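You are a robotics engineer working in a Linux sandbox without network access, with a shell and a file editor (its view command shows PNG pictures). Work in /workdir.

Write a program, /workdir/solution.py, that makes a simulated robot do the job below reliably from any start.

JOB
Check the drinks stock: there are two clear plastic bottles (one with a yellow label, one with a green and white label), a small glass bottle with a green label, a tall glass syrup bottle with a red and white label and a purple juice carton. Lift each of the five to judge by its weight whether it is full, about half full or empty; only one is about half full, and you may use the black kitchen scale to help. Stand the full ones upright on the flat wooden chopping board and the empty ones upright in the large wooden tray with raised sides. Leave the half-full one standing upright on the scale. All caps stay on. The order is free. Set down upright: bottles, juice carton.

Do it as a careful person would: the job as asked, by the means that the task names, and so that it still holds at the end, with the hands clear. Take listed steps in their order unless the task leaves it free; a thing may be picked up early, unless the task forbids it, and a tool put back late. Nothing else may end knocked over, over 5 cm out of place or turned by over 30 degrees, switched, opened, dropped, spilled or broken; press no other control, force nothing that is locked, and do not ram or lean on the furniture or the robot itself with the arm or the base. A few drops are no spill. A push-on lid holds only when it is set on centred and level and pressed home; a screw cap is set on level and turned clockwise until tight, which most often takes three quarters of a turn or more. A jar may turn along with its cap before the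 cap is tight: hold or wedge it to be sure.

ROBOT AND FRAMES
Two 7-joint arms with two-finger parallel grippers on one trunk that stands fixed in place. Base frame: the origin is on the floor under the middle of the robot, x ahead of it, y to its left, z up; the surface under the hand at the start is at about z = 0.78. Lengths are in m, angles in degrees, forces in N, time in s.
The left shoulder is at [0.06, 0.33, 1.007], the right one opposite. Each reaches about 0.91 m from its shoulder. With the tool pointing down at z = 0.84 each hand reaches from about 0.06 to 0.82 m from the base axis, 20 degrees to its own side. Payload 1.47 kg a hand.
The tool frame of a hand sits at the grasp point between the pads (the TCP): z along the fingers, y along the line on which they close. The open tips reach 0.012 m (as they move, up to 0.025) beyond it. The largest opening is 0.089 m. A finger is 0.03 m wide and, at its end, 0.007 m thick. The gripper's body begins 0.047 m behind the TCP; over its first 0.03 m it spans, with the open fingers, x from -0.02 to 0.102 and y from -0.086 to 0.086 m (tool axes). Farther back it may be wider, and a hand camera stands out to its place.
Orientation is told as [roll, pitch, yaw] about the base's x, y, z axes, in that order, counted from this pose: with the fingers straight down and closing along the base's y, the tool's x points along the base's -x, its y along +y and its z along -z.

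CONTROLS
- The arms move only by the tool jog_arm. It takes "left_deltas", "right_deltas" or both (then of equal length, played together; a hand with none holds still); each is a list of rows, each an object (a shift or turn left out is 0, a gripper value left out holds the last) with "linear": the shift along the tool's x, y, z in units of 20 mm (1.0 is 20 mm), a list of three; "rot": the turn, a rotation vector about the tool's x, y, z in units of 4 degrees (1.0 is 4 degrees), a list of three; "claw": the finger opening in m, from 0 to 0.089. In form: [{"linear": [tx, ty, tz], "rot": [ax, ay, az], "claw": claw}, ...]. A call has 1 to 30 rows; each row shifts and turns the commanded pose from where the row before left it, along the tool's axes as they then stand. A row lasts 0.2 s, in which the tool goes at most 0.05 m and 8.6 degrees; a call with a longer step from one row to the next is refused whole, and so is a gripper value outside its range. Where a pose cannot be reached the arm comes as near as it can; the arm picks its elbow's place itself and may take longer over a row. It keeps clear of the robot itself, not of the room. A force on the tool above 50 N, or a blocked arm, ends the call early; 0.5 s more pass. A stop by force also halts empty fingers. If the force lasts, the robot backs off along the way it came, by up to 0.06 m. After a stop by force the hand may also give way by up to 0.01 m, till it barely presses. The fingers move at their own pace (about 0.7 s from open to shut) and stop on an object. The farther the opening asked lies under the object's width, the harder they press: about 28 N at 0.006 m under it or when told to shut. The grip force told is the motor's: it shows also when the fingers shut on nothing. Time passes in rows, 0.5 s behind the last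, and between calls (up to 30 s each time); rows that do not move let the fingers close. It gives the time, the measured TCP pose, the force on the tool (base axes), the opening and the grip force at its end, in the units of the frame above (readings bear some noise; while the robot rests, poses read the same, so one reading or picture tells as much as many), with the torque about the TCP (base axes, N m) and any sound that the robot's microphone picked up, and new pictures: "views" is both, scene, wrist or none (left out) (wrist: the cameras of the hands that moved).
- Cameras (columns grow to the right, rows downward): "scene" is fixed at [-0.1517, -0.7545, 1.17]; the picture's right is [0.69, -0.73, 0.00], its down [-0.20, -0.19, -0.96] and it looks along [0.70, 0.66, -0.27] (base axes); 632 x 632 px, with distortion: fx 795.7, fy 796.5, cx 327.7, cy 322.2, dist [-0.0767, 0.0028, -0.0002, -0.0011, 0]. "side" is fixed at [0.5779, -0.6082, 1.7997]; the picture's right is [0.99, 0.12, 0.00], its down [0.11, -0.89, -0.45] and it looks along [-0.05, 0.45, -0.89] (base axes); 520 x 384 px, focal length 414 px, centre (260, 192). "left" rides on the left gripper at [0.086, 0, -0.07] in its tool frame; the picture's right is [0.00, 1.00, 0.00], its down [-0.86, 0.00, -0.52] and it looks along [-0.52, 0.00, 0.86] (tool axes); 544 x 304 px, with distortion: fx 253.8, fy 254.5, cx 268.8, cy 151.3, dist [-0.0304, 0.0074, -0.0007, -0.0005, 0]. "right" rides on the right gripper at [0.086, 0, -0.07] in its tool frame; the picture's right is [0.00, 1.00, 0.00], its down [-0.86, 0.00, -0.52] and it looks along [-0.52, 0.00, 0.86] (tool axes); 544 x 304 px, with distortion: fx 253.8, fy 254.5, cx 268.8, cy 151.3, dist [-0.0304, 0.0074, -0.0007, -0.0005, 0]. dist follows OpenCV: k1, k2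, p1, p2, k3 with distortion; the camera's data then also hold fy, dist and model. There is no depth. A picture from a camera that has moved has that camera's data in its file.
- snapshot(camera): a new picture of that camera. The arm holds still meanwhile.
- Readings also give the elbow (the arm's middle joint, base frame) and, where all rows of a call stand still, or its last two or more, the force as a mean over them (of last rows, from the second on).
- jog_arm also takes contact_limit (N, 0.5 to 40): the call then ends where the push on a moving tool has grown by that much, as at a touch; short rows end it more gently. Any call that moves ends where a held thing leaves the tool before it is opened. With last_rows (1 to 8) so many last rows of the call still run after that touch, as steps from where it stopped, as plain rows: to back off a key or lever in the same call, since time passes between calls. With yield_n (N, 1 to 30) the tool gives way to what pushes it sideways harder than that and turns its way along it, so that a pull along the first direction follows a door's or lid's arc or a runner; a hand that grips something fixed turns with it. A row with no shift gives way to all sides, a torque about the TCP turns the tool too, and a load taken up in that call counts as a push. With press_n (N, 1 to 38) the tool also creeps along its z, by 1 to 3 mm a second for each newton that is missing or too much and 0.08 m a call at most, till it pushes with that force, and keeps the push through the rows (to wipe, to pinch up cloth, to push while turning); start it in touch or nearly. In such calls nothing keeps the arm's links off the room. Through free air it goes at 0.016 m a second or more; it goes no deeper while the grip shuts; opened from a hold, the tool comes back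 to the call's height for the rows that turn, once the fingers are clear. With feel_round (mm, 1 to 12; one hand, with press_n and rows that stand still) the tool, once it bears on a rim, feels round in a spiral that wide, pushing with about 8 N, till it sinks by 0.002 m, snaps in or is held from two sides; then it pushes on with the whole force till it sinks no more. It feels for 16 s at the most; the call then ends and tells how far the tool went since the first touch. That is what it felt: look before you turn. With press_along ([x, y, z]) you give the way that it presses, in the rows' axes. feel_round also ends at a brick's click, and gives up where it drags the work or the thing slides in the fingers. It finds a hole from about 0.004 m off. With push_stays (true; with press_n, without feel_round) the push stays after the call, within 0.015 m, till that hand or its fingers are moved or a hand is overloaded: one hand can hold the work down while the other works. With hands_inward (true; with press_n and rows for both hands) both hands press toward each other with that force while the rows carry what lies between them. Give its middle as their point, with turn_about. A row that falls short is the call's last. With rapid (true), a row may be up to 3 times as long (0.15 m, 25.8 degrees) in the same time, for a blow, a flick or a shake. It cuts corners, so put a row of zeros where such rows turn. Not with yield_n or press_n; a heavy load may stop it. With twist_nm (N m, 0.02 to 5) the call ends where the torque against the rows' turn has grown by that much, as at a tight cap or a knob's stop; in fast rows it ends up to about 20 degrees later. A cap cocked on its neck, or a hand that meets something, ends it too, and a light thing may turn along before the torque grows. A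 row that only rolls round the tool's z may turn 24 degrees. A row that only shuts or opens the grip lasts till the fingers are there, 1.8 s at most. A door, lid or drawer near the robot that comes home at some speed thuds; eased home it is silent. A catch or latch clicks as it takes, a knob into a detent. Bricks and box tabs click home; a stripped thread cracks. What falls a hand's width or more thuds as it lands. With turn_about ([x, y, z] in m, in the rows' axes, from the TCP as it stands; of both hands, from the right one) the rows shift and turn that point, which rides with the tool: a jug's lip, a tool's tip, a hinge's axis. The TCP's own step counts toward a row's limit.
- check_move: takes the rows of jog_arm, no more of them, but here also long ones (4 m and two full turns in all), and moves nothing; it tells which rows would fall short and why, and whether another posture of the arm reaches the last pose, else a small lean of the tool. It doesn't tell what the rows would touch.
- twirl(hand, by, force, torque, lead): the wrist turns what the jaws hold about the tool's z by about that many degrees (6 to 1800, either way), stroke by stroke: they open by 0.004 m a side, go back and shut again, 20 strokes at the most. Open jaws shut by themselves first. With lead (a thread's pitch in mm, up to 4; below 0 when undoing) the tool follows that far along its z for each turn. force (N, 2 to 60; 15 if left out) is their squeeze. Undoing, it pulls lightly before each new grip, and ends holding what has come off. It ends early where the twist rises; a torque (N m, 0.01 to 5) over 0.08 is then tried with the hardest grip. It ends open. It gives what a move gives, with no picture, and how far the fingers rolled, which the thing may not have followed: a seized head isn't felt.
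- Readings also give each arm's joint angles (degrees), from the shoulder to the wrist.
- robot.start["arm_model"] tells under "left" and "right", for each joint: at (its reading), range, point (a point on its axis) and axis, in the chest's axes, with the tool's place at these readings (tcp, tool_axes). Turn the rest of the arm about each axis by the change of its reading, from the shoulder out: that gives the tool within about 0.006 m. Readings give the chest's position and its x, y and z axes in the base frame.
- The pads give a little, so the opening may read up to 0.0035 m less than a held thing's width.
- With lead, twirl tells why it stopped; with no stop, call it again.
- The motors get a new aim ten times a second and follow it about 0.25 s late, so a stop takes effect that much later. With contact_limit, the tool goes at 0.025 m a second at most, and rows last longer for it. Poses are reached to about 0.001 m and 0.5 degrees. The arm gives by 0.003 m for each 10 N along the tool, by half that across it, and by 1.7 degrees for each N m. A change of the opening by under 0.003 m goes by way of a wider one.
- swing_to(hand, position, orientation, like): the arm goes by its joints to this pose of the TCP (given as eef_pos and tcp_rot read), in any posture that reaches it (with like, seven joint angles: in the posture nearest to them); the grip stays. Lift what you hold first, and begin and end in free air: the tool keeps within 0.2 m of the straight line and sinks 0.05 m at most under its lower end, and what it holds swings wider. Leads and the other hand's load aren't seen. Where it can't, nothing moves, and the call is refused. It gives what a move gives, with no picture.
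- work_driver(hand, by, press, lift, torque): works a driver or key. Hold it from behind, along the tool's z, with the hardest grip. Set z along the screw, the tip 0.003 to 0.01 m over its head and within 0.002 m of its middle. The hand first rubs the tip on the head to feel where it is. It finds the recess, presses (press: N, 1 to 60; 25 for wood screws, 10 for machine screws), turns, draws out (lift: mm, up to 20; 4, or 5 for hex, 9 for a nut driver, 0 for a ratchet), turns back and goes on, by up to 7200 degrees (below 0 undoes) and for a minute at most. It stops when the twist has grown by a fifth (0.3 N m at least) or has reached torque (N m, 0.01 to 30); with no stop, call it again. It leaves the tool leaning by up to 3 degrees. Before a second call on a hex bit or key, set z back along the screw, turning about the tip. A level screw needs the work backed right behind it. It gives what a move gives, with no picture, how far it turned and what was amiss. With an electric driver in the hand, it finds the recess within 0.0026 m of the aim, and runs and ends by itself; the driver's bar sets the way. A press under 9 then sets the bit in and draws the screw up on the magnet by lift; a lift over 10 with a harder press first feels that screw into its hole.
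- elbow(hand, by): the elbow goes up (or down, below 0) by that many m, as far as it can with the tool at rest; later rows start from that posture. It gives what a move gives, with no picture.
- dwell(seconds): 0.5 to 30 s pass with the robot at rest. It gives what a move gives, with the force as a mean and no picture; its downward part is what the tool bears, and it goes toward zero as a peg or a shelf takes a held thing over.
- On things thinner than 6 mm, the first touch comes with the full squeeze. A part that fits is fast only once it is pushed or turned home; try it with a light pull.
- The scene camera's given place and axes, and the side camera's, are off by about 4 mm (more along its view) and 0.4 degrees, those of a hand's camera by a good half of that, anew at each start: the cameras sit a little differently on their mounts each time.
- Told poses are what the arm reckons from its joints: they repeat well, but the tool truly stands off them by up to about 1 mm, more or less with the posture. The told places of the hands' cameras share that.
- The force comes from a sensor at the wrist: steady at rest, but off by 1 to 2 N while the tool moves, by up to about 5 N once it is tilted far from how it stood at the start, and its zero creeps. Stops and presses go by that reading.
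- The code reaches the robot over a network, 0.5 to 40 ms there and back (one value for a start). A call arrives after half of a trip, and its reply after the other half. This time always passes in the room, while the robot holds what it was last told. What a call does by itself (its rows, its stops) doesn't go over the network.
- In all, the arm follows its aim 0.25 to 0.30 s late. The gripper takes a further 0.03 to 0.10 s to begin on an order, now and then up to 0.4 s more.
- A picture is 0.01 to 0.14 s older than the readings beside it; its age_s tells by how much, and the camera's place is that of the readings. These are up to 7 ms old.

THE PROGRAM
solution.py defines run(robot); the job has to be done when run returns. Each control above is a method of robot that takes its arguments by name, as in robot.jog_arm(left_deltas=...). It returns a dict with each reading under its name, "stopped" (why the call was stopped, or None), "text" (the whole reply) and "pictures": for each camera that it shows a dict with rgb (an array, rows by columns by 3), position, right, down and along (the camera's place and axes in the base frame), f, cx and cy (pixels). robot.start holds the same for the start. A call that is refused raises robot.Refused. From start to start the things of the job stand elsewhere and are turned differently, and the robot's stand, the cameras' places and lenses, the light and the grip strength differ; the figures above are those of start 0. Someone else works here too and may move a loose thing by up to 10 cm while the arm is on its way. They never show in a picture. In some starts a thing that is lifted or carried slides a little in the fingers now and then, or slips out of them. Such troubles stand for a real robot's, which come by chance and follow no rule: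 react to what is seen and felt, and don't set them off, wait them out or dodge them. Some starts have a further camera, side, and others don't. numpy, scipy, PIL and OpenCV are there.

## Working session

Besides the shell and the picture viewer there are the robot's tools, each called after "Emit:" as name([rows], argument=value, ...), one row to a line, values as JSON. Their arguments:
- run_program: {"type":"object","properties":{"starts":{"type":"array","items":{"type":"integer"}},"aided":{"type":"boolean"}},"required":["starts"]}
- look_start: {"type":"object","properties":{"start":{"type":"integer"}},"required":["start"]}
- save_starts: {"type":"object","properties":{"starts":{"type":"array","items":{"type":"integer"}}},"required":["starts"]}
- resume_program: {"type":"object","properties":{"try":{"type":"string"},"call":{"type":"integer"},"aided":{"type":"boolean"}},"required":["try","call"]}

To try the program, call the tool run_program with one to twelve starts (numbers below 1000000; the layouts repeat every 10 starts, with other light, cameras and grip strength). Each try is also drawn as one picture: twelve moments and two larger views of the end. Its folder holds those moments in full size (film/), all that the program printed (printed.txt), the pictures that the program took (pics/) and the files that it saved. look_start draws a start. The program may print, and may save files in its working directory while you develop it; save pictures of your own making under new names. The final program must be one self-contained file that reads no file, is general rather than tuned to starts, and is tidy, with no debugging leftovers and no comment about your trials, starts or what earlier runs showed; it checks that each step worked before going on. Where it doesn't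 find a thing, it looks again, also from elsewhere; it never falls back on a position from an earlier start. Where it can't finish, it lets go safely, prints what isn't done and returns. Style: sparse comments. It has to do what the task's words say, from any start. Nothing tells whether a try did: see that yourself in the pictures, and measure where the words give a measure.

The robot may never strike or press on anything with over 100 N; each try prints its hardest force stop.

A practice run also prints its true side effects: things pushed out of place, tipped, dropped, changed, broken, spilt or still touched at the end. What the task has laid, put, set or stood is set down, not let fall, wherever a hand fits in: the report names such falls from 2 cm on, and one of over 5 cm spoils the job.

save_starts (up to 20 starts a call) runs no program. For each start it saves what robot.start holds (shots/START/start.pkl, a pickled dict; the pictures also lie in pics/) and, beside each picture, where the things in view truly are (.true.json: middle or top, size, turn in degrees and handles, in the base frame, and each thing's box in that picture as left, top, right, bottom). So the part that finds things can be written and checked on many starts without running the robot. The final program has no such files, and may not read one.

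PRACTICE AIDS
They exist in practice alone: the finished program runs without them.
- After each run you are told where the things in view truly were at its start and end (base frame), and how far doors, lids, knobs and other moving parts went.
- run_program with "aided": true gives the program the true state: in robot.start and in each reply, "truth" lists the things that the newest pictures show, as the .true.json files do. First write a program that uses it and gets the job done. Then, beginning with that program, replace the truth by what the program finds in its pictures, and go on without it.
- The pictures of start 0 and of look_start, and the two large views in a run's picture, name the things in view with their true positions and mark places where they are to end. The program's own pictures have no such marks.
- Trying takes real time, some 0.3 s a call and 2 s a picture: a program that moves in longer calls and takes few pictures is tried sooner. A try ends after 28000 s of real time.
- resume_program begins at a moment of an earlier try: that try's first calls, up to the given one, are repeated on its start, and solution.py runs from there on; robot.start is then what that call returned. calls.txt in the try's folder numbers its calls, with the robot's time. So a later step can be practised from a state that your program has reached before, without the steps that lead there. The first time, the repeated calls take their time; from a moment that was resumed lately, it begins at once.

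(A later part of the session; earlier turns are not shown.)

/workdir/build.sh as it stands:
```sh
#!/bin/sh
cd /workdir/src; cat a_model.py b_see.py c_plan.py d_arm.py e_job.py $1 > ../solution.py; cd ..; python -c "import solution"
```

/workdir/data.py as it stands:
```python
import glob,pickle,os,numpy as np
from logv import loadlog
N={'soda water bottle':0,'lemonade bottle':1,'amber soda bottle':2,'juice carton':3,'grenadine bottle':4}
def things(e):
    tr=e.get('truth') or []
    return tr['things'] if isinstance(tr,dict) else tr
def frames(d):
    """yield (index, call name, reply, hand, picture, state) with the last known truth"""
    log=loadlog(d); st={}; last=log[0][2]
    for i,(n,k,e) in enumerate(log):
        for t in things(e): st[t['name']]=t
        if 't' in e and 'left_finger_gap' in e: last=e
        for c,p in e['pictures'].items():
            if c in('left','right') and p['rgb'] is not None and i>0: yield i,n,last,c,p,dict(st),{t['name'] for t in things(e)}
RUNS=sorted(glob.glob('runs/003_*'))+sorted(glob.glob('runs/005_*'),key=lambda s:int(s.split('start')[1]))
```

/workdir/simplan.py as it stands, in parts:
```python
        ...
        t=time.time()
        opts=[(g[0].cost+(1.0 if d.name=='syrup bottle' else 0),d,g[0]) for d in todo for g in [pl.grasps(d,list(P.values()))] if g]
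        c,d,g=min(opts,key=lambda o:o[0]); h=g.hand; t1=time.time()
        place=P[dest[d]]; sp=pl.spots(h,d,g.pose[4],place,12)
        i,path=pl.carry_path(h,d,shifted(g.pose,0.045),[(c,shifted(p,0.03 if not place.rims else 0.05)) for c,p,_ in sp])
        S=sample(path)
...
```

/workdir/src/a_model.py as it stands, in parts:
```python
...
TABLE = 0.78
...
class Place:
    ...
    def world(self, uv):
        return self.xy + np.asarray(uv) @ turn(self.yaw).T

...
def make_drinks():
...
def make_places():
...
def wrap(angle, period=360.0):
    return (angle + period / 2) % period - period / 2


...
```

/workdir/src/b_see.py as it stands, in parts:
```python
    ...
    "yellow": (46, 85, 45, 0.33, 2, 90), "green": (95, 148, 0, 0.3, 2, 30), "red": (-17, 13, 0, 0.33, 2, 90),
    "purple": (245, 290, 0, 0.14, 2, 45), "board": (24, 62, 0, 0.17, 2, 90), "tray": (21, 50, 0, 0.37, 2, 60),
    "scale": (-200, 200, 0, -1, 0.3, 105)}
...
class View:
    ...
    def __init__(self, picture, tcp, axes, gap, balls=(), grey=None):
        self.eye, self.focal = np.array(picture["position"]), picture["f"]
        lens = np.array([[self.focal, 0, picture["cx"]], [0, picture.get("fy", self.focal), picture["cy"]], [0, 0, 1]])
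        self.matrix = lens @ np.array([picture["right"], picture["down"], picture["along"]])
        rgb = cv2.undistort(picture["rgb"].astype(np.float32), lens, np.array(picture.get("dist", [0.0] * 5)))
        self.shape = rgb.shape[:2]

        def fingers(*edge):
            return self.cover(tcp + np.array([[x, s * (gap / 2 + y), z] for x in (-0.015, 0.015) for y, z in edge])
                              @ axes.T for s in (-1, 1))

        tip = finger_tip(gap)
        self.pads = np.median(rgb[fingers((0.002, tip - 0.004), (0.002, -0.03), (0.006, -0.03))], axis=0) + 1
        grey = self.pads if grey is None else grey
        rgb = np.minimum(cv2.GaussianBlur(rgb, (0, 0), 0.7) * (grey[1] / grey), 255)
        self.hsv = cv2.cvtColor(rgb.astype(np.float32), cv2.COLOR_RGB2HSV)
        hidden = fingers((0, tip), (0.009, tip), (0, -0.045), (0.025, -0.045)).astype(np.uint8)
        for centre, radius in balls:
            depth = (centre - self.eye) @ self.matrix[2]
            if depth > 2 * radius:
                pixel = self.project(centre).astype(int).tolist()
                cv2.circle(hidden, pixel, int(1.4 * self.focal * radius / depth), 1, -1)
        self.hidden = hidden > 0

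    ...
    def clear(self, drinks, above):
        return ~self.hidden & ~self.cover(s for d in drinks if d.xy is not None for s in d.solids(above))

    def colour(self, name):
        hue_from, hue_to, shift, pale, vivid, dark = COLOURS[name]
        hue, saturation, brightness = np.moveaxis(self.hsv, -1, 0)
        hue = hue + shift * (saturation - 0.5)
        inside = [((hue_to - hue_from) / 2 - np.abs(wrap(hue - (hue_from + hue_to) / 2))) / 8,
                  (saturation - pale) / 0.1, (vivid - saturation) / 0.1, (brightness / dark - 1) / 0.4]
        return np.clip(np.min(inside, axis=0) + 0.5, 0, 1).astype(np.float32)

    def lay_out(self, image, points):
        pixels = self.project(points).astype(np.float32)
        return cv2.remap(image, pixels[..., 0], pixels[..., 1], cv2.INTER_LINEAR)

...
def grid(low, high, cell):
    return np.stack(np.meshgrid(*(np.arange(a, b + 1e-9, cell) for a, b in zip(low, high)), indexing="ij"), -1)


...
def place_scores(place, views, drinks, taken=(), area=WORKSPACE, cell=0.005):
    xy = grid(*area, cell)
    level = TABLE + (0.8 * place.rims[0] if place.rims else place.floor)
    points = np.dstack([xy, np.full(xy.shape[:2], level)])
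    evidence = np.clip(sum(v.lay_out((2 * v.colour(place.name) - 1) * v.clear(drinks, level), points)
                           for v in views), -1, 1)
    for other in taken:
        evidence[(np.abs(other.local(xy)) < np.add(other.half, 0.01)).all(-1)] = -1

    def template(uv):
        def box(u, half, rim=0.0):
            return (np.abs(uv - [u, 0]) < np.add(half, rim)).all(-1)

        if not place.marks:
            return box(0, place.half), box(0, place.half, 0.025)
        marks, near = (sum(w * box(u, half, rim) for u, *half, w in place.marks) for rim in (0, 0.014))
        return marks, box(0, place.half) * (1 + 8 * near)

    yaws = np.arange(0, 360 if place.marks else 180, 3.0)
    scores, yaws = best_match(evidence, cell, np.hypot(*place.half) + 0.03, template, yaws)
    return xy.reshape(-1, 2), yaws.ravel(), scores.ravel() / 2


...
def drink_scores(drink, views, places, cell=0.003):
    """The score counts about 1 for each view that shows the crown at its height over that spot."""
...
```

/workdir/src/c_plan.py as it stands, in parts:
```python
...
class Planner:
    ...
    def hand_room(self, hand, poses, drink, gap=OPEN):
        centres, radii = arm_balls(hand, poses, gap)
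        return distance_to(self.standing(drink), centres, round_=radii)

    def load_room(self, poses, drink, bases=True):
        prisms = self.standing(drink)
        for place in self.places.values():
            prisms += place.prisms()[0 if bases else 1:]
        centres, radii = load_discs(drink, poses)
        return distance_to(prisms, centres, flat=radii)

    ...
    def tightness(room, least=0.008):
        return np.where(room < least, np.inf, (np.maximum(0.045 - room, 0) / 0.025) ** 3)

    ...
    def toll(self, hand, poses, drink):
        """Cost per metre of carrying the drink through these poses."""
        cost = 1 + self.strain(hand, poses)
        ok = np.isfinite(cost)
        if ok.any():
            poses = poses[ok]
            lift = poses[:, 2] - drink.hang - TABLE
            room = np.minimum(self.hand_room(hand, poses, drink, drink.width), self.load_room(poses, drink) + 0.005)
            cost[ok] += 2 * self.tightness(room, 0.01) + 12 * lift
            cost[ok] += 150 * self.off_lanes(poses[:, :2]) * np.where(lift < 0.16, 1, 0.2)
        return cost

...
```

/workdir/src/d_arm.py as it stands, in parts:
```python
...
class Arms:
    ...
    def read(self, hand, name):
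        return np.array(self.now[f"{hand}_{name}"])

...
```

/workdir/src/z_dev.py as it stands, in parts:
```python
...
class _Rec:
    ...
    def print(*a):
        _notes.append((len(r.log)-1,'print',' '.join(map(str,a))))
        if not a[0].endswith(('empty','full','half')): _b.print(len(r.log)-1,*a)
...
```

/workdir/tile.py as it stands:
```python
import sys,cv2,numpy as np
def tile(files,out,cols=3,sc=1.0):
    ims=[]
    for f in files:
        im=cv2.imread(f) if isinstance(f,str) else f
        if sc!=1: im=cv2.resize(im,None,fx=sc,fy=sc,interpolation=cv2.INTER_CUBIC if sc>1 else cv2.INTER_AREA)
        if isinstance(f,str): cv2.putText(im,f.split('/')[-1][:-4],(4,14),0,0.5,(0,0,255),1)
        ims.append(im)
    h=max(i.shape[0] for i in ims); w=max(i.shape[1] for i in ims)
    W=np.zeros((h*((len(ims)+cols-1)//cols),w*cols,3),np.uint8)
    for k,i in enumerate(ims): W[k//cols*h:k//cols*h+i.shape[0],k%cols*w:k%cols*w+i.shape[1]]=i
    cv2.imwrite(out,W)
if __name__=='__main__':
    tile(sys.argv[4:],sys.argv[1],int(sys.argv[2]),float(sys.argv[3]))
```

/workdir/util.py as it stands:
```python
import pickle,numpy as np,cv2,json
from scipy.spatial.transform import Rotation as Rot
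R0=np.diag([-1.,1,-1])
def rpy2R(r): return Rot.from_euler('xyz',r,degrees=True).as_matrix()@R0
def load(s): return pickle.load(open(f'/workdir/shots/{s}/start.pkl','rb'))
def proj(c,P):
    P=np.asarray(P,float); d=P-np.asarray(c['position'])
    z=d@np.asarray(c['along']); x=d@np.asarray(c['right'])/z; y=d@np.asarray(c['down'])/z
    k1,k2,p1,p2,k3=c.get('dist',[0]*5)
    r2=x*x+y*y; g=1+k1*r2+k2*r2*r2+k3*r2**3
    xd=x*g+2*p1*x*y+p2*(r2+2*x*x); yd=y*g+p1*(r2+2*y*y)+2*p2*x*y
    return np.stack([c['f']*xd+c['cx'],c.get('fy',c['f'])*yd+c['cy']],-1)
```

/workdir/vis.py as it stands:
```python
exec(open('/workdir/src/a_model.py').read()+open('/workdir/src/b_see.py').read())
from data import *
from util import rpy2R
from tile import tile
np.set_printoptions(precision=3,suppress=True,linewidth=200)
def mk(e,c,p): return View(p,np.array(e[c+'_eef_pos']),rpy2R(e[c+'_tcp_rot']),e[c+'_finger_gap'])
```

Emit:
run_program(starts=[20,21,22], aided=true)

```text
start 20: the program ran to its end; ended at 38 s after 24 calls; force stops 0; side effects: none; picture: runs/008_start20/film.png
truly, at the start (base frame, m): soda water bottle middle [0.401, -0.114, 0.886], turned 114.0 degrees; tray top [0.545, -0.33, 0.789], turned 0.0 degrees; lemonade bottle middle [0.55, -0.11, 0.896], turned -90.0 degrees; amber soda bottle middle [0.61, 0.0, 0.862], turned -90.0 degrees; board top [0.404, 0.301, 0.796], turned 3.0 degrees; juice carton middle [0.648, -0.095, 0.896], turned 41.0 degrees; grenadine bottle middle [0.821, -0.098, 0.929], turned 98.0 degrees; kitchen scale pan top [0.438, 0.03, 0.798], turned -90.0 degrees; lid middle [0.401, -0.114, 0.99], turned 114.0 degrees; lid middle [0.55, -0.11, 1.008], turned -90.0 degrees; lid middle [0.648, -0.095, 1.011], turned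 41.0 degrees; wooden tray middle [0.545, -0.33, 0.811], turned 0.0 degrees; kitchen scale middle [0.42, 0.03, 0.789], turned -90.0 degrees; kitchen scale tare button middle [0.334, -0.025, 0.799], slid to -0.0 (shut 0.0, open 0.002); wooden board middle [0.404, 0.301, 0.788], turned 3.0 degrees
truly, at the end (base frame, m): soda water bottle middle [0.401, -0.114, 0.886], turned 114.0 degrees; tray top [0.545, -0.33, 0.789], turned 0.0 degrees; lemonade bottle middle [0.55, -0.11, 0.896], turned -90.0 degrees; amber soda bottle middle [0.61, 0.0, 0.862], turned -90.0 degrees; board top [0.404, 0.301, 0.796], turned 3.0 degrees; juice carton middle [0.648, -0.095, 0.896], turned 41.0 degrees; grenadine bottle middle [0.821, -0.098, 0.929], turned 98.0 degrees; kitchen scale pan top [0.438, 0.03, 0.798], turned -90.0 degrees
truly, parts that move: kitchen scale tare button slides from 0 (shut) to 2 (open) mm: -0 at the start, -0 to -0 on the way, -0 at the end
24 Not found standing: board
24 Not done: plastic bottle with the green label, plastic bottle with the yellow label, small glass bottle, juice carton, syrup bottle

start 21: the program ran to its end; ended at 214 s after 138 calls; force stops 0; side effects: none; picture: runs/008_start21/film.png
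truly, at the start (base frame, m): soda water bottle middle [0.484, -0.112, 0.886], turned 56.0 degrees; tray top [0.595, -0.33, 0.789], turned 0.0 degrees; lemonade bottle middle [0.6, -0.11, 0.896], turned -90.0 degrees; amber soda bottle middle [0.684, -0.014, 0.862], turned 84.0 degrees; board top [0.476, 0.309, 0.796], turned 95.0 degrees; juice carton middle [0.842, -0.002, 0.896], turned 98.0 degrees; grenadine bottle middle [0.851, -0.106, 0.929], turned -75.0 degrees; kitchen scale pan top [0.488, 0.03, 0.798], turned -90.0 degrees; lid middle [0.484, -0.112, 0.99], turned 56.0 degrees; lid middle [0.6, -0.11, 1.008], turned -90.0 degrees; kitchen scale tare button middle [0.384, -0.025, 0.799], slid to -0.0 (shut 0.0, open 0.002); kitchen scale middle [0.47, 0.03, 0.789], turned -90.0 degrees; wooden board middle [0.476, 0.309, 0.788], turned 95.0 degrees
truly, at the end (base frame, m): soda water bottle middle [0.52, -0.279, 0.895], turned 49.0 degrees; tray top [0.595, -0.33, 0.789], turned 0.0 degrees; lemonade bottle middle [0.671, -0.282, 0.905], turned -108.0 degrees; amber soda bottle middle [0.485, 0.244, 0.878], turned 111.0 degrees; board top [0.476, 0.309, 0.796], turned 95.0 degrees; juice carton middle [0.471, 0.377, 0.912], turned 150.0 degrees; grenadine bottle middle [0.492, 0.037, 0.947], turned -50.0 degrees; kitchen scale pan top [0.488, 0.03, 0.798], turned -90.0 degrees; lid middle [0.471, 0.377, 1.027], turned 150.0 degrees; lid middle [0.52, -0.279, 0.999], turned 49.0 degrees
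truly, parts that move: kitchen scale tare button slides from 0 (shut) to 2 (open) mm: -0 at the start, -0 to -0 on the way, -0 at the end; right table drawer slides from 0 (shut) to 320 (open) mm: 0 at the start, 0 to 0 on the way, 0 at the end
138 All five drinks stand where they belong.

start 22: the program ran to its end; ended at 210 s after 138 calls; force stops 0; side effects: none; picture: runs/008_start22/film.png
truly, at the start (base frame, m): soda water bottle middle [0.42, -0.06, 0.886], turned -90.0 degrees; tray top [0.528, -0.303, 0.789], turned -177.0 degrees; lemonade bottle middle [0.585, -0.055, 0.896], turned 175.0 degrees; amber soda bottle middle [0.566, 0.212, 0.862], turned 75.0 degrees; board top [0.471, 0.398, 0.796], turned -1.0 degrees; juice carton middle [0.735, -0.039, 0.896], turned 63.0 degrees; grenadine bottle middle [0.841, 0.035, 0.929], turned -22.0 degrees; kitchen scale pan top [0.488, 0.08, 0.798], turned -90.0 degrees; lid middle [0.42, -0.06, 0.99], turned -90.0 degrees; lid middle [0.585, -0.055, 1.008], turned 175.0 degrees; kitchen scale tare button middle [0.384, 0.025, 0.799], slid to -0.0 (shut 0.0, open 0.002); kitchen scale middle [0.47, 0.08, 0.789], turned -90.0 degrees; lid middle [0.735, -0.039, 1.011], turned 63.0 degrees; wooden tray middle [0.528, -0.303, 0.811], turned -177.0 degrees; wooden board middle [0.471, 0.398, 0.788], turned -1.0 degrees
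truly, at the end (base frame, m): soda water bottle middle [0.447, -0.263, 0.895], turned -99.0 degrees; tray top [0.528, -0.303, 0.789], turned -177.0 degrees; lemonade bottle middle [0.599, -0.253, 0.905], turned 156.0 degrees; amber soda bottle middle [0.54, 0.398, 0.878], turned 96.0 degrees; board top [0.471, 0.398, 0.796], turned -1.0 degrees; juice carton middle [0.408, 0.401, 0.912], turned 131.0 degrees; grenadine bottle middle [0.491, 0.077, 0.947], turned -32.0 degrees; kitchen scale pan top [0.488, 0.08, 0.798], turned -90.0 degrees; lid middle [0.408, 0.401, 1.027], turned 131.0 degrees; lid middle [0.447, -0.263, 0.999], turned -99.0 degrees
truly, parts that move: kitchen scale tare button slides from 0 (shut) to 2 (open) mm: -0 at the start, -0 to -0 on the way, -0 at the end; right table drawer slides from 0 (shut) to 320 (open) mm: 0 at the start, 0 to 0 on the way, 0 at the end; left table drawer slides from 0 (shut) to 320 (open) mm: 0 at the start, 0 to 0 on the way, 0 at the end
138 All five drinks stand where they belong.
```

```bash
cd /workdir; python rep.py runs/008_start2{0,1,2}; cat > t.py <<'E'
from vis import *
import sys
d=sys.argv[1]
F=[f for f in frames(d)][:6]
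ims=[]
for i,n,e,c,p,_,_ in F:
    v=mk(e,c,p); print(v.pads)
    m=(v.colour('board')*255).astype(np.uint8)
    ims+=[np.ascontiguousarray(p['rgb'][:,:,::-1]),np.dstack([m,m,m])]
tile(ims,'v/t.png',4,0.8)
E
python t.py runs/008_start20
```

```text
== runs/008_start20 25 calls 37.9 s
 23 survey [5, 5, 5, 8, 4, None, 7, 11] [24 Not found standing: board] [24 Not done: PET green, PET yellow, small glass, juice carton, syrup]
== runs/008_start21 139 calls 214.3 s
PLACEMOVED
 17 survey [6, 4, 4, 5, 3, 1, 5, 10]
 17 PET green l t40 c0.08 sl0 W60g,empty path(up85 h62 l10) sl0 td-0
 39 PET yellow r t40 c0.12 sl2 W44g,empty path(up87 h84 l9) sl0 td0
 62 small glass r t40 c0.21 sl0 W331g,full path(up57 h91 l22) sl6 td-5
 83 juice carton r t56 c3.6 sl0 W304g,full path(up57 h28 l8) sl1 td0
 105 syrup r t56 c0.16 sl1 W1086g,half path(up59 h85 l28) sl0 td0 swingr
 137 survey [2, 2, 4, 3, 2, 1, 5, 10]
== runs/008_start22 139 calls 209.8 s
 14 survey [2, 1, 0, 2, 2, 4, 0, 8]
 14 PET green l t40 c0.1 sl0 W47g,empty path(up86 h108 l19) sl0 td0
 36 small glass l t40 c0.1 sl1 W332g,full path(up57 h195 l26) sl2 td-2
 57 PET yellow r t40 c0.14 sl0 W0g,empty path(up85 h77 l19) sl3 td-3
 79 juice carton l t40 c0.34 sl3 W323g,full path(up59 h57 l22) sl1 td0
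 101 syrup l t56 c0.16 sl0 W1093g,half path(up58 h121 l32) sl0 td0
 137 survey [4, 3, 1, 1, 3, 4, 0, 8]
[75.    69.184 68.969]
[73.062 72.935 76.061]
[77.738 68.875 63.994]
[69.109 67.059 70.082]
[83.708 75.031 71.117]
[70.875 69.947 74.948]
```

View /workdir/v/t.png

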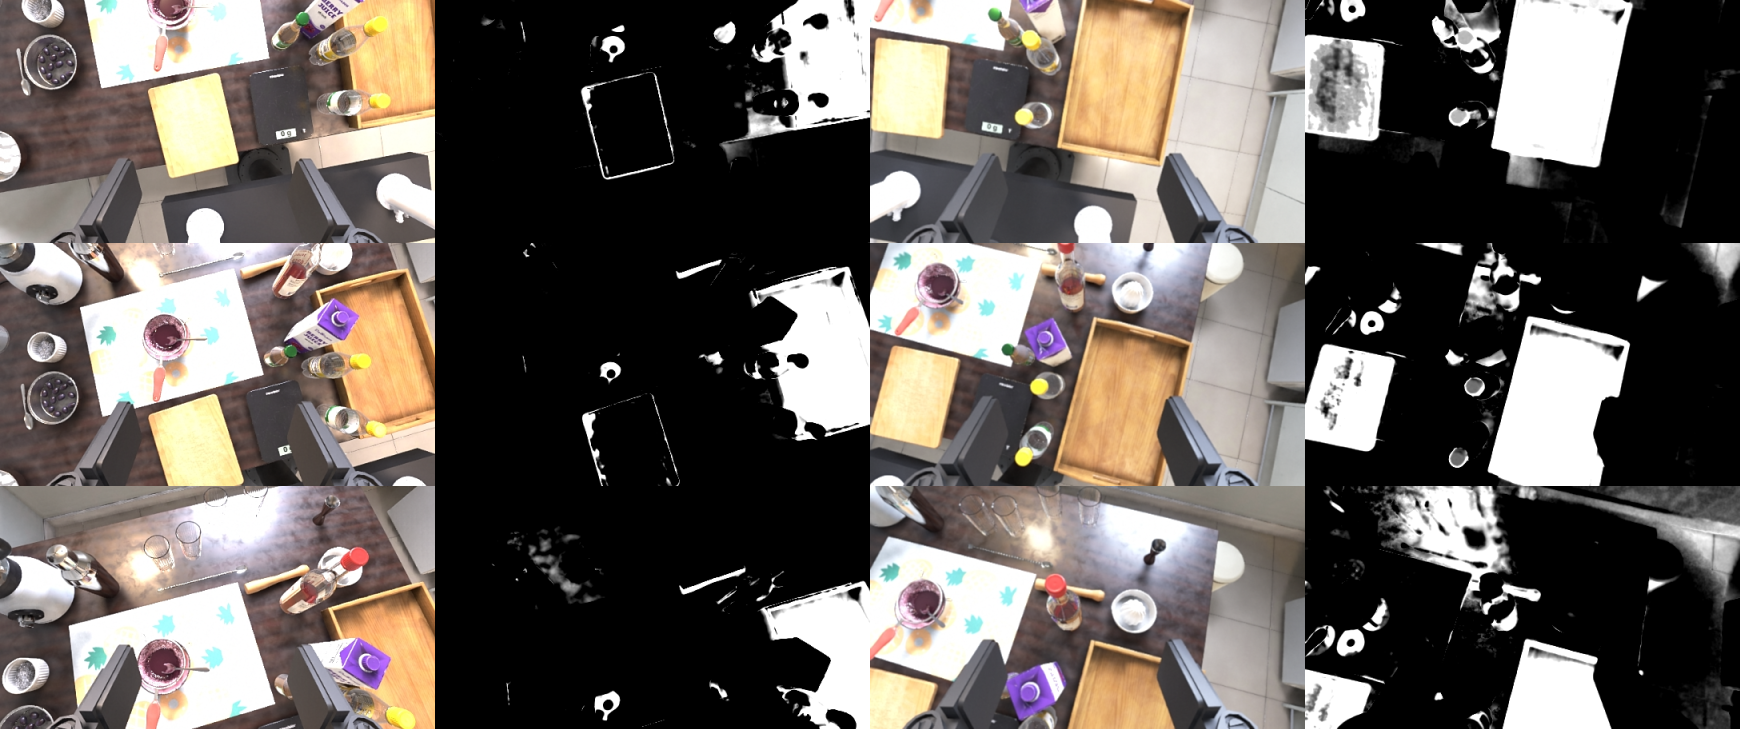

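```bash
cd /workdir; python - <<'E'
p='src/b_see.py'; s=open(p).read()
s=s.replace('''        rgb = np.minimum(cv2.GaussianBlur(rgb, (0, 0), 0.7) * (grey[1] / grey), 255)
''','''        rgb = cv2.GaussianBlur(rgb, (0, 0), 0.7)
        self.blown = rgb.min(-1) > 232
        clipped = np.clip((rgb - 235) / 15, 0, 1)
        rgb = np.minimum(rgb * (grey[1] / grey) ** (1 - clipped), 255)
''')
s=s.replace('''"board": (24, 62, 0, 0.17, 2, 90)''','''"board": (24, 72, 0, 0.13, 2, 110)''')
s=s.replace('''    level = TABLE + (0.8 * place.rims[0] if place.rims else place.floor)
''','''    level = TABLE + (0.6 * place.rims[0] if place.rims else place.floor)
''')
s=s.replace('''    evidence = np.clip(sum(v.lay_out((2 * v.colour(place.name) - 1) * v.clear(drinks, level), points)
                           for v in views), -1, 1)
''','''    evidence = 0
    for view in views:
        known = view.clear(drinks, level) & ~(view.blown & (not place.marks))
        evidence += view.lay_out((2 * view.colour(place.name) - 1) * known, points)
    evidence = np.clip(evidence, -1, 1)
''')
open(p,'w').write(s)
p='src/c_plan.py'; s=open(p).read()
s=s.replace('''            room = np.minimum(self.hand_room(hand, poses, drink, drink.width), self.load_room(poses, drink) + 0.005)
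            cost[ok] += 2 * self.tightness(room, 0.01) + 12 * lift
''','''            room = np.minimum(self.hand_room(hand, poses, drink, drink.width), self.load_room(poses, drink))
            cost[ok] += np.where(room < 0.002, np.inf, 2 * (np.maximum(0.04 - room, 0) / 0.015) ** 4) + 12 * lift
''')
open(p,'w').write(s)
E
sed -i "s/^RUNS=.*/RUNS=sorted(glob.glob('runs\/003_*'))+sorted(glob.glob('runs\/005_*'),key=lambda s:int(s.split('start')[1]))\nNEW=sorted(glob.glob('runs\/00[89]_*')+glob.glob('runs\/0[1-9]?_*'))/" data.py
cat > t.py <<'E'
from vis import *
import sys
for d in (sys.argv[1:] or RUNS+NEW):
    F=list(frames(d)); F=F[:4] if d in RUNS else F[:6]; st=F[-1][5]
    V=[mk(e,c,p) for i,n,e,c,p,_,_ in F]
    D=make_drinks(); P=make_places(); out=[]; taken=[]
    for k,nm in(('empty','tray'),('full','board'),('half','kitchen scale pan')):
        pl=P[k]; xy,yaw,sc=place_scores(pl,V,D,taken); j=sc.argmax(); pl.xy=xy[j]; pl.yaw=yaw[j]; taken.append(pl)
        t=st[nm]; e=(pl.world([0.018,0]) if k=='half' else pl.xy)-t['top'][:2]
        far=np.linalg.norm(xy-xy[j],axis=1)>(0.15 if k!='half' else 0.03)
        out.append('%s %2.0f %2.0f y%2.0f %.2f/%.2f'%(pl.name[0],*(e*1000),wrap(pl.yaw-t['yaw'],90),sc[j],sc[far].max()))
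    if d not in RUNS:
      for nm,k in N.items():
        dr=D[k]; xy,yaw,sc=drink_scores(dr,V,P.values()); c=np.array(st[nm]['centre'][:2])
        near=np.linalg.norm(xy-c,axis=1)<0.05; j=np.where(near,sc,-9).argmax()
        out.append('%s %.0f %.1f/%.1f'%(dr.colour[0].upper(),np.linalg.norm(xy[j]-c)*1000,sc[j],sc[~near].max()))
    print(d[-3:],'|'.join(out))
E
python t.py; ./build.sh z_dev.py; sed -i 's/for c,p,_ in sp/for c,p in sp/; s/0.03 if not place.rims else 0.05/0.04/; s/shifted(g.pose,0.045)/shifted(g.pose,0.035)/; s/(1.0 if d.name/(6.0 if d.name/' simplan.py; python simplan.py 0 1 3 5 | cut -c1-150
```

```text
rt0 t  0  5 y 0 0.82/0.42|b  1 -1 y 0 0.93/0.38|s  0  0 y 0 0.90/0.61
rt1 t  5  0 y 0 0.77/0.45|b -1  1 y 1 0.89/0.28|s  0  0 y 0 0.92/0.62
rt2 t  2  3 y 0 0.79/0.39|b  4  2 y 1 0.82/0.39|s  0  0 y 0 0.90/0.61
rt3 t -1  0 y-1 0.79/0.39|b  1 -2 y-1 0.92/0.44|s  0  0 y 0 0.92/0.60
rt4 t  2 -8 y 0 0.70/0.38|b -1 -5 y-1 0.94/0.47|s  0  0 y 0 0.88/0.60
rt5 t  5 10 y 0 0.84/0.42|b  2  2 y-2 0.87/0.40|s  0  5 y 0 0.86/0.61
rt6 t  5  5 y 0 0.73/0.40|b  5  0 y 0 0.90/0.45|s  0  0 y 0 0.88/0.65
rt7 t  5  0 y 0 0.75/0.39|b -1  0 y-1 0.87/0.23|s  0  0 y 0 0.94/0.61
rt8 t  2 -1 y 0 0.79/0.42|b  5  5 y 0 0.92/0.25|s  0  5 y 0 0.91/0.62
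rt9 t -10 10 y-9 0.58/0.35|b  6  1 y 0 0.88/0.35|s  5  0 y 0 0.85/0.64
t10 t  0  0 y 0 0.81/0.43|b  1  4 y-3 0.82/0.31|s  0  0 y 0 0.90/0.59
t11 t  0  0 y 0 0.74/0.39|b -1 -4 y-2 0.90/0.41|s  0  0 y 0 0.93/0.60
t12 t -3 -2 y 0 0.82/0.43|b  4 -3 y 1 0.81/0.35|s  0  0 y 0 0.94/0.60
t20 t  5  5 y 0 0.84/0.43|b  1  4 y 0 0.86/0.30|s  5  5 y 0 0.89/0.66|Y 5 2.8/3.3|Y 5 3.8/1.8|G 6 3.3/0.1|P 4 3.5/0.7|R 4 2.0/0.7
t21 t  0  5 y 0 0.33/0.19|b -1  1 y 1 0.93/0.24|s  0  5 y 0 0.94/0.64|Y 7 2.6/3.5|Y 4 3.3/1.8|G 2 2.6/0.1|P 6 2.5/0.5|R 3 1.6/0.6
t22 t -3  3 y 0 0.80/0.41|b -1  2 y 1 0.77/0.43|s  0  0 y 0 0.89/0.62|Y 2 2.5/2.9|Y 1 4.1/2.1|G 1 4.5/0.3|P 3 3.2/0.4|R 3 1.6/0.6
start 0
  e yellow label right c=0.10 sw=  0 tilt=40 room 0.045| spot c=0.30 n=4 len 0.28 lift 0.085 hand 0.043 load 0.020 reach 0.081 t 0.6 1.0
  he green label right c=0.12 sw=  0 tilt=40 room 0.083| spot c=0.30 n=4 len 0.42 lift 0.085 hand 0.057 load 0.026 reach 0.053 t 0.5 0.9
  juice carton   right c=0.27 sw= 19 tilt=40 room 0.047| spot c=-0.01 n=4 len 0.59 lift 0.085 hand 0.072 load 0.022 reach 0.077 t 0.4 1.1
  l glass bottle right c=0.31 sw=  0 tilt=40 room 0.098| spot c=0.09 n=3 len 0.44 lift 0.084 hand 0.050 load 0.032 reach 0.181 t 0.2 0.9
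  syrup bottle   right c=10.30 sw=  0 tilt=56 room 0.055| spot c=0.00 n=2 len 0.43 lift 0.058 hand 0.074 load 0.032 reach 0.079 t 0.1 0.9
start 1
  he green label left  c=0.08 sw=  0 tilt=40 room 0.047| spot c=0.30 n=4 len 0.26 lift 0.085 hand 0.062 load 0.027 reach 0.060 t 0.5 0.8
  e yellow label right c=0.12 sw=  0 tilt=40 room 0.100| spot c=0.30 n=4 len 0.27 lift 0.085 hand 0.082 load 0.026 reach 0.206 t 0.3 0.8
  l glass bottle right c=0.21 sw=  0 tilt=40 room 0.090| spot c=0.05 n=3 len 0.39 lift 0.085 hand 0.093 load 0.037 reach 0.133 t 0.2 0.9
  juice carton   right c=3.98 sw=-15 tilt=56 room 0.012| spot c=-0.05 n=5 len 0.79 lift 0.085 hand 0.026 load 0.023 reach 0.030 t 0.1 1.1
  syrup bottle   right c=10.32 sw=  0 tilt=56 room 0.069| spot c=0.00 n=2 len 0.42 lift 0.058 hand 0.088 load 0.032 reach 0.053 t 0.0 0.9
start 3
  he green label right c=0.10 sw=  0 tilt=40 room 0.077| spot c=0.33 n=4 len 0.30 lift 0.085 hand 0.082 load 0.025 reach 0.087 t 0.5 0.9
  e yellow label right c=0.27 sw=-30 tilt=40 room 0.042| spot c=0.33 n=4 len 0.32 lift 0.085 hand 0.041 load 0.023 reach 0.202 t 0.4 0.8
  juice carton   right c=0.35 sw=-33 tilt=40 room 0.046| spot c=0.05 n=4 len 0.58 lift 0.085 hand 0.074 load 0.029 reach 0.131 t 0.3 1.0
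  l glass bottle right c=0.39 sw=  0 tilt=40 room 0.079| spot c=0.42 n=6 len 0.59 lift 0.056 hand 0.018 load 0.022 reach 0.057 t 0.2 0.9
  syrup bottle   right c=6.44 sw=  0 tilt=56 room 0.111| spot c=0.00 n=2 len 0.39 lift 0.058 hand 0.126 load 0.032 reach 0.043 t 0.1 0.9
start 5
  e yellow label left  c=0.09 sw=  0 tilt=40 room 0.043| spot c=0.30 n=4 len 0.26 lift 0.085 hand 0.079 load 0.024 reach 0.080 t 0.6 0.8
  he green label right c=0.17 sw=-15 tilt=40 room 0.103| spot c=0.30 n=4 len 0.42 lift 0.085 hand 0.055 load 0.027 reach 0.055 t 0.4 0.9
  juice carton   right c=0.31 sw=-21 tilt=40 room 0.040| spot c=0.05 n=4 len 0.61 lift 0.084 hand 0.057 load 0.024 reach 0.126 t 0.3 1.0
  l glass bottle left  c=0.67 sw= 15 tilt=56 room 0.042| spot c=0.53 n=4 len 0.73 lift 0.189 hand 0.030 load 0.028 reach 0.054 t 0.2 0.9
  syrup bottle   right c=10.30 sw=  0 tilt=56 room 0.093| spot c=0.00 n=2 len 0.36 lift 0.058 hand 0.108 load 0.031 reach 0.090 t 0.1 0.9
```

Emit:
save_starts(starts=[100,101,102,103,104,105,106,107,108,109,110,111,112,113,114,115,116,117,118,119])

```text
shots/100: start.pkl, pics/000_scene.true.json, pics/000_right.true.json, pics/000_left.true.json, pics/000_side.true.json
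shots/101: start.pkl, pics/000_scene.true.json, pics/000_right.true.json, pics/000_left.true.json, pics/000_side.true.json
shots/102: start.pkl, pics/000_scene.true.json, pics/000_right.true.json, pics/000_left.true.json, pics/000_side.true.json
shots/103: start.pkl, pics/000_scene.true.json, pics/000_right.true.json, pics/000_left.true.json, pics/000_side.true.json
shots/104: start.pkl, pics/000_scene.true.json, pics/000_right.true.json, pics/000_left.true.json, pics/000_side.true.json
shots/105: start.pkl, pics/000_scene.true.json, pics/000_right.true.json, pics/000_left.true.json, pics/000_side.true.json
shots/106: start.pkl, pics/000_scene.true.json, pics/000_right.true.json, pics/000_left.true.json, pics/000_side.true.json
shots/107: start.pkl, pics/000_scene.true.json, pics/000_right.true.json, pics/000_left.true.json, pics/000_side.true.json
shots/108: start.pkl, pics/000_scene.true.json, pics/000_right.true.json, pics/000_left.true.json, pics/000_side.true.json
shots/109: start.pkl, pics/000_scene.true.json, pics/000_right.true.json, pics/000_left.true.json, pics/000_side.true.json
shots/110: start.pkl, pics/000_scene.true.json, pics/000_right.true.json, pics/000_left.true.json, pics/000_side.true.json
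shots/111: start.pkl, pics/000_scene.true.json, pics/000_right.true.json, pics/000_left.true.json, pics/000_side.true.json
shots/112: start.pkl, pics/000_scene.true.json, pics/000_right.true.json, pics/000_left.true.json, pics/000_side.true.json
shots/113: start.pkl, pics/000_scene.true.json, pics/000_right.true.json, pics/000_left.true.json, pics/000_side.true.json
shots/114: start.pkl, pics/000_scene.true.json, pics/000_right.true.json, pics/000_left.true.json, pics/000_side.true.json
shots/115: start.pkl, pics/000_scene.true.json, pics/000_right.true.json, pics/000_left.true.json, pics/000_side.true.json
shots/116: start.pkl, pics/000_scene.true.json, pics/000_right.true.json, pics/000_left.true.json, pics/000_side.true.json
shots/117: start.pkl, pics/000_scene.true.json, pics/000_right.true.json, pics/000_left.true.json, pics/000_side.true.json
shots/118: start.pkl, pics/000_scene.true.json, pics/000_right.true.json, pics/000_left.true.json, pics/000_side.true.json
shots/119: start.pkl, pics/000_scene.true.json, pics/000_right.true.json, pics/000_left.true.json, pics/000_side.true.json
```

```bash
cd /workdir; cat > tm.py <<'E'
from vis import *
import sys
ims=[]
for d in sys.argv[2:]:
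  for i,n,e,c,p,_,_ in list(frames(d))[:4]:
    v=mk(e,c,p); print(v.pads.round(0))
    m=(v.colour(sys.argv[1])*255).astype(np.uint8)
    ims+=[np.ascontiguousarray(p['rgb'][:,:,::-1]),np.dstack([m,m,m])]
tile(ims,'v/t.png',4,0.7)
E
python tm.py tray runs/008_start21 runs/005_start9
```

```text
[47. 44. 40.]
[44. 44. 44.]
[58. 52. 45.]
[48. 45. 43.]
[53. 54. 60.]
[45. 45. 46.]
[62. 65. 74.]
[64. 62. 62.]
```

View /workdir/v/t.png

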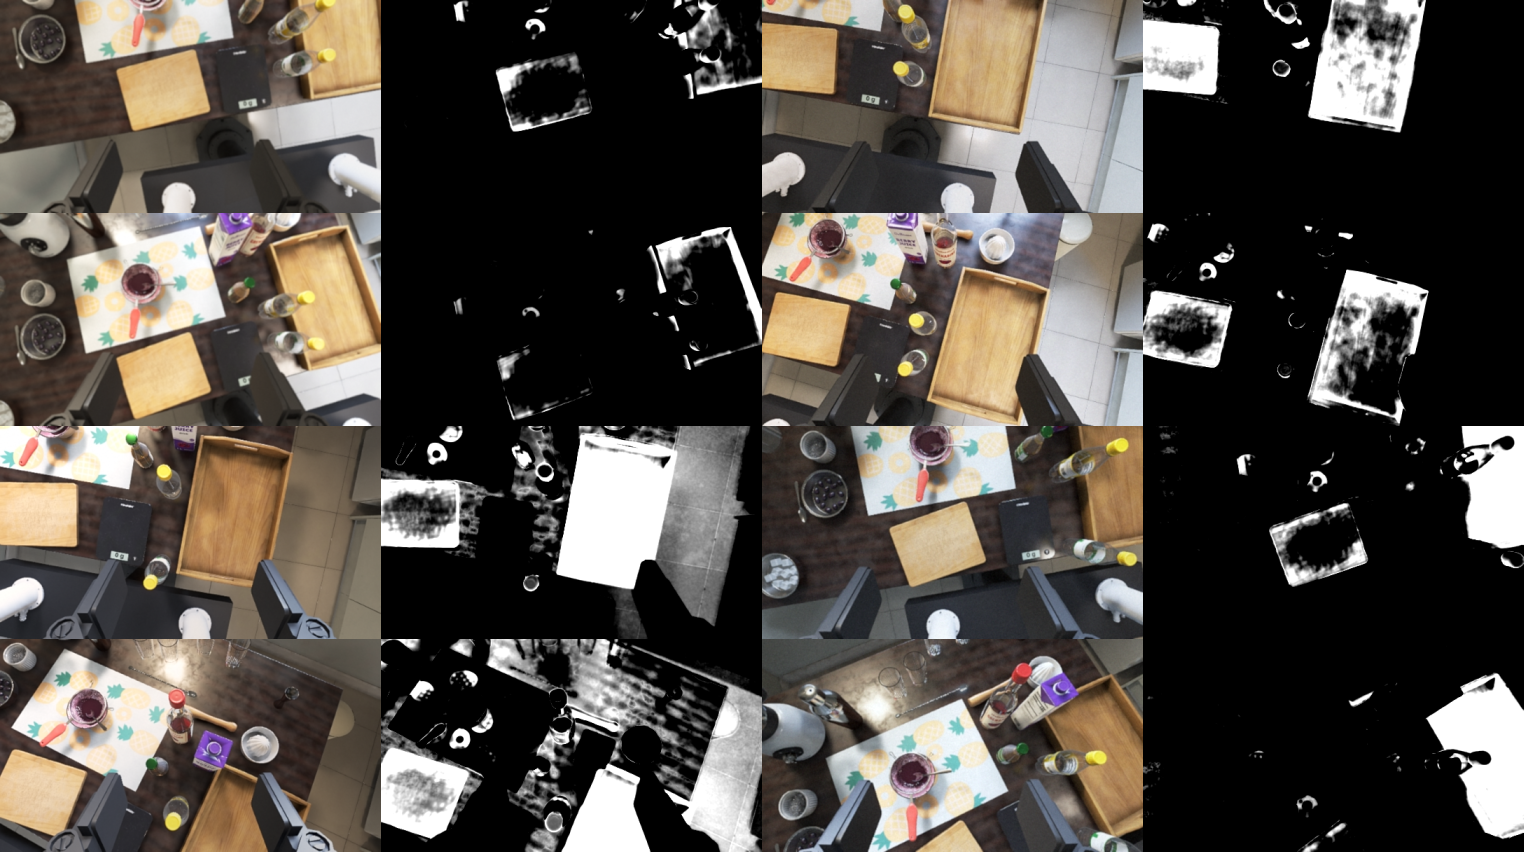

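```bash
cd /workdir; cat > wb2.py <<'E'
from vis import *
from util import proj
def white(rgb):
    p=rgb[::3,::3].reshape(-1,3).astype(float); p=p[(p.max(1)<245)&(p.min(1)>20)]
    l=np.log(p); ch=l-l[:,1:2]; return ch,p
def mode(ch,w,s=0.06,c0=None):
    c=np.zeros(3) if c0 is None else c0
    for r in (0.2,0.14,0.1,0.07):
        k=w*np.exp(-((ch-c)**2).sum(1)/2/r**2); c=k@ch/k.sum()
    return c
res={}
for d in RUNS+NEW:
    F=list(frames(d)); F=F[:4] if d in RUNS else F[:6]; st=F[-1][5]
    for hand in('left','right'):
        f=[x for x in F if x[3]==hand]
        pads=np.median([np.log(mk(e,c,p).pads) for i,n,e,c,p,_,_ in f],0); pads-=pads[1]
        chs=[white(x[4]['rgb']) for x in f]; ch=np.vstack([c for c,p in chs]); p=np.vstack([p for c,p in chs])
        est={'none':np.zeros(3),'pads':pads,'half':pads/2,'mode':mode(ch,np.ones(len(ch))),'bright':mode(ch,p.min(1)**3),'world':np.median(ch,0)-[0.12,0,-0.1]}
        est['pb']=(est['bright']+pads)/2; est['pbn']=(est['bright']+pads)/2.6
        cols={}
        for nm in('tray','board'):
            c=[]
            for x in f:
                g=grid((-.08,-.08),(.08,.08),.02).reshape(-1,2)+st[nm]['top'][:2]
                uv=proj(x[4],np.c_[g,np.full(len(g),0.79)]).astype(int); uv=uv[(uv[:,0]>=0)&(uv[:,0]<544)&(uv[:,1]>=0)&(uv[:,1]<190)]
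                c+=list(x[4]['rgb'][uv[:,1],uv[:,0]])
            cols[nm]=np.median(c,0)
        for k,g in est.items():
            res.setdefault(k,[]).append(np.r_[[cv2.cvtColor((cols[nm]/np.exp(g)).astype(np.float32)[None,None],cv2.COLOR_RGB2HSV)[0,0,:2] for nm in cols]].ravel())
for k,r in res.items():
    r=np.array(r); print(k.ljust(7),'mean',r.mean(0),'sd',r.std(0),'min',r.min(0),'max',r.max(0))
E
python wb2.py
```

```text
none    mean [35.718  0.49  41.433  0.309] sd [3.398 0.046 9.767 0.073] min [30.588  0.344 34.177  0.131] max [48.182  0.557 79.286  0.444]
pads    mean [38.138  0.479 45.308  0.3  ] sd [ 3.984  0.059 11.64   0.056] min [31.259  0.241 36.475  0.17 ] max [49.686  0.61  98.846  0.427]
half    mean [36.768  0.486 42.85   0.304] sd [2.849 0.043 8.929 0.056] min [30.988  0.333 35.737  0.171] max [43.681  0.58  79.838  0.436]
mode    mean [38.398  0.447 46.871  0.254] sd [ 3.033  0.041 12.304  0.062] min [32.282  0.316 38.956  0.097] max [48.405  0.506 98.527  0.402]
bright  mean [36.168  0.472 42.122  0.286] sd [ 2.605  0.04  10.048  0.064] min [30.229  0.381 35.82   0.164] max [43.684  0.548 79.719  0.417]
world   mean [33.528  0.534 36.752  0.368] sd [2.2   0.035 5.388 0.054] min [29.94   0.418 32.946  0.232] max [40.217  0.584 60.133  0.499]
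pb      mean [37.107  0.476 43.648  0.293] sd [ 3.086  0.044 10.674  0.052] min [31.27   0.319 36.628  0.171] max [46.53   0.571 89.365  0.42 ]
pbn     mean [36.723  0.48  42.885  0.297] sd [2.777 0.041 9.593 0.054] min [31.272  0.342 36.195  0.171] max [44.529  0.566 82.765  0.426]
```

```bash
cd /workdir; cat > t.py <<'E'
from vis import *
def tint(rgb):
    p=rgb[::3,::3].reshape(-1,3).astype(float); p=p[(p.max(1)<245)&(p.min(1)>20)]
    return np.median(np.log(p/p[:,1:2]),0)
R={}
for d in RUNS+NEW:
    F=list(frames(d)); F=F[:4] if d in RUNS else F[:6]
    for hand in('left','right'):
        t=np.array([tint(x[4]['rgb'])[[0,2]] for x in F if x[3]==hand]); R.setdefault(hand,[]).append(t)
for h,r in R.items():
    a=np.array([t[:2] for t in r]); print(h,'k0',a[:,0].mean(0),'k1',a[:,1].mean(0),'sd',a[:,0].std(0),'diff sd',(a[:,0]-a[:,1]).std(0))
    for t in r[-3:]: print('   ',t.ravel())
E
python t.py
```

```text
left k0 [ 0.068 -0.055] k1 [ 0.096 -0.058] sd [0.04  0.035] diff sd [0.019 0.015]
    [ 0.098 -0.029  0.147 -0.026  0.115 -0.019]
    [ 0.086 -0.108  0.131 -0.124  0.102 -0.098]
    [ 0.086 -0.077  0.154 -0.085  0.135 -0.071]
right k0 [ 0.05  -0.057] k1 [ 0.082 -0.056] sd [0.052 0.05 ] diff sd [0.012 0.018]
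    [ 0.03  -0.017  0.055 -0.022  0.062 -0.016]
    [ 0.044 -0.021  0.088 -0.063  0.085 -0.059]
    [ 0.031 -0.045  0.061 -0.052  0.069 -0.034]
```

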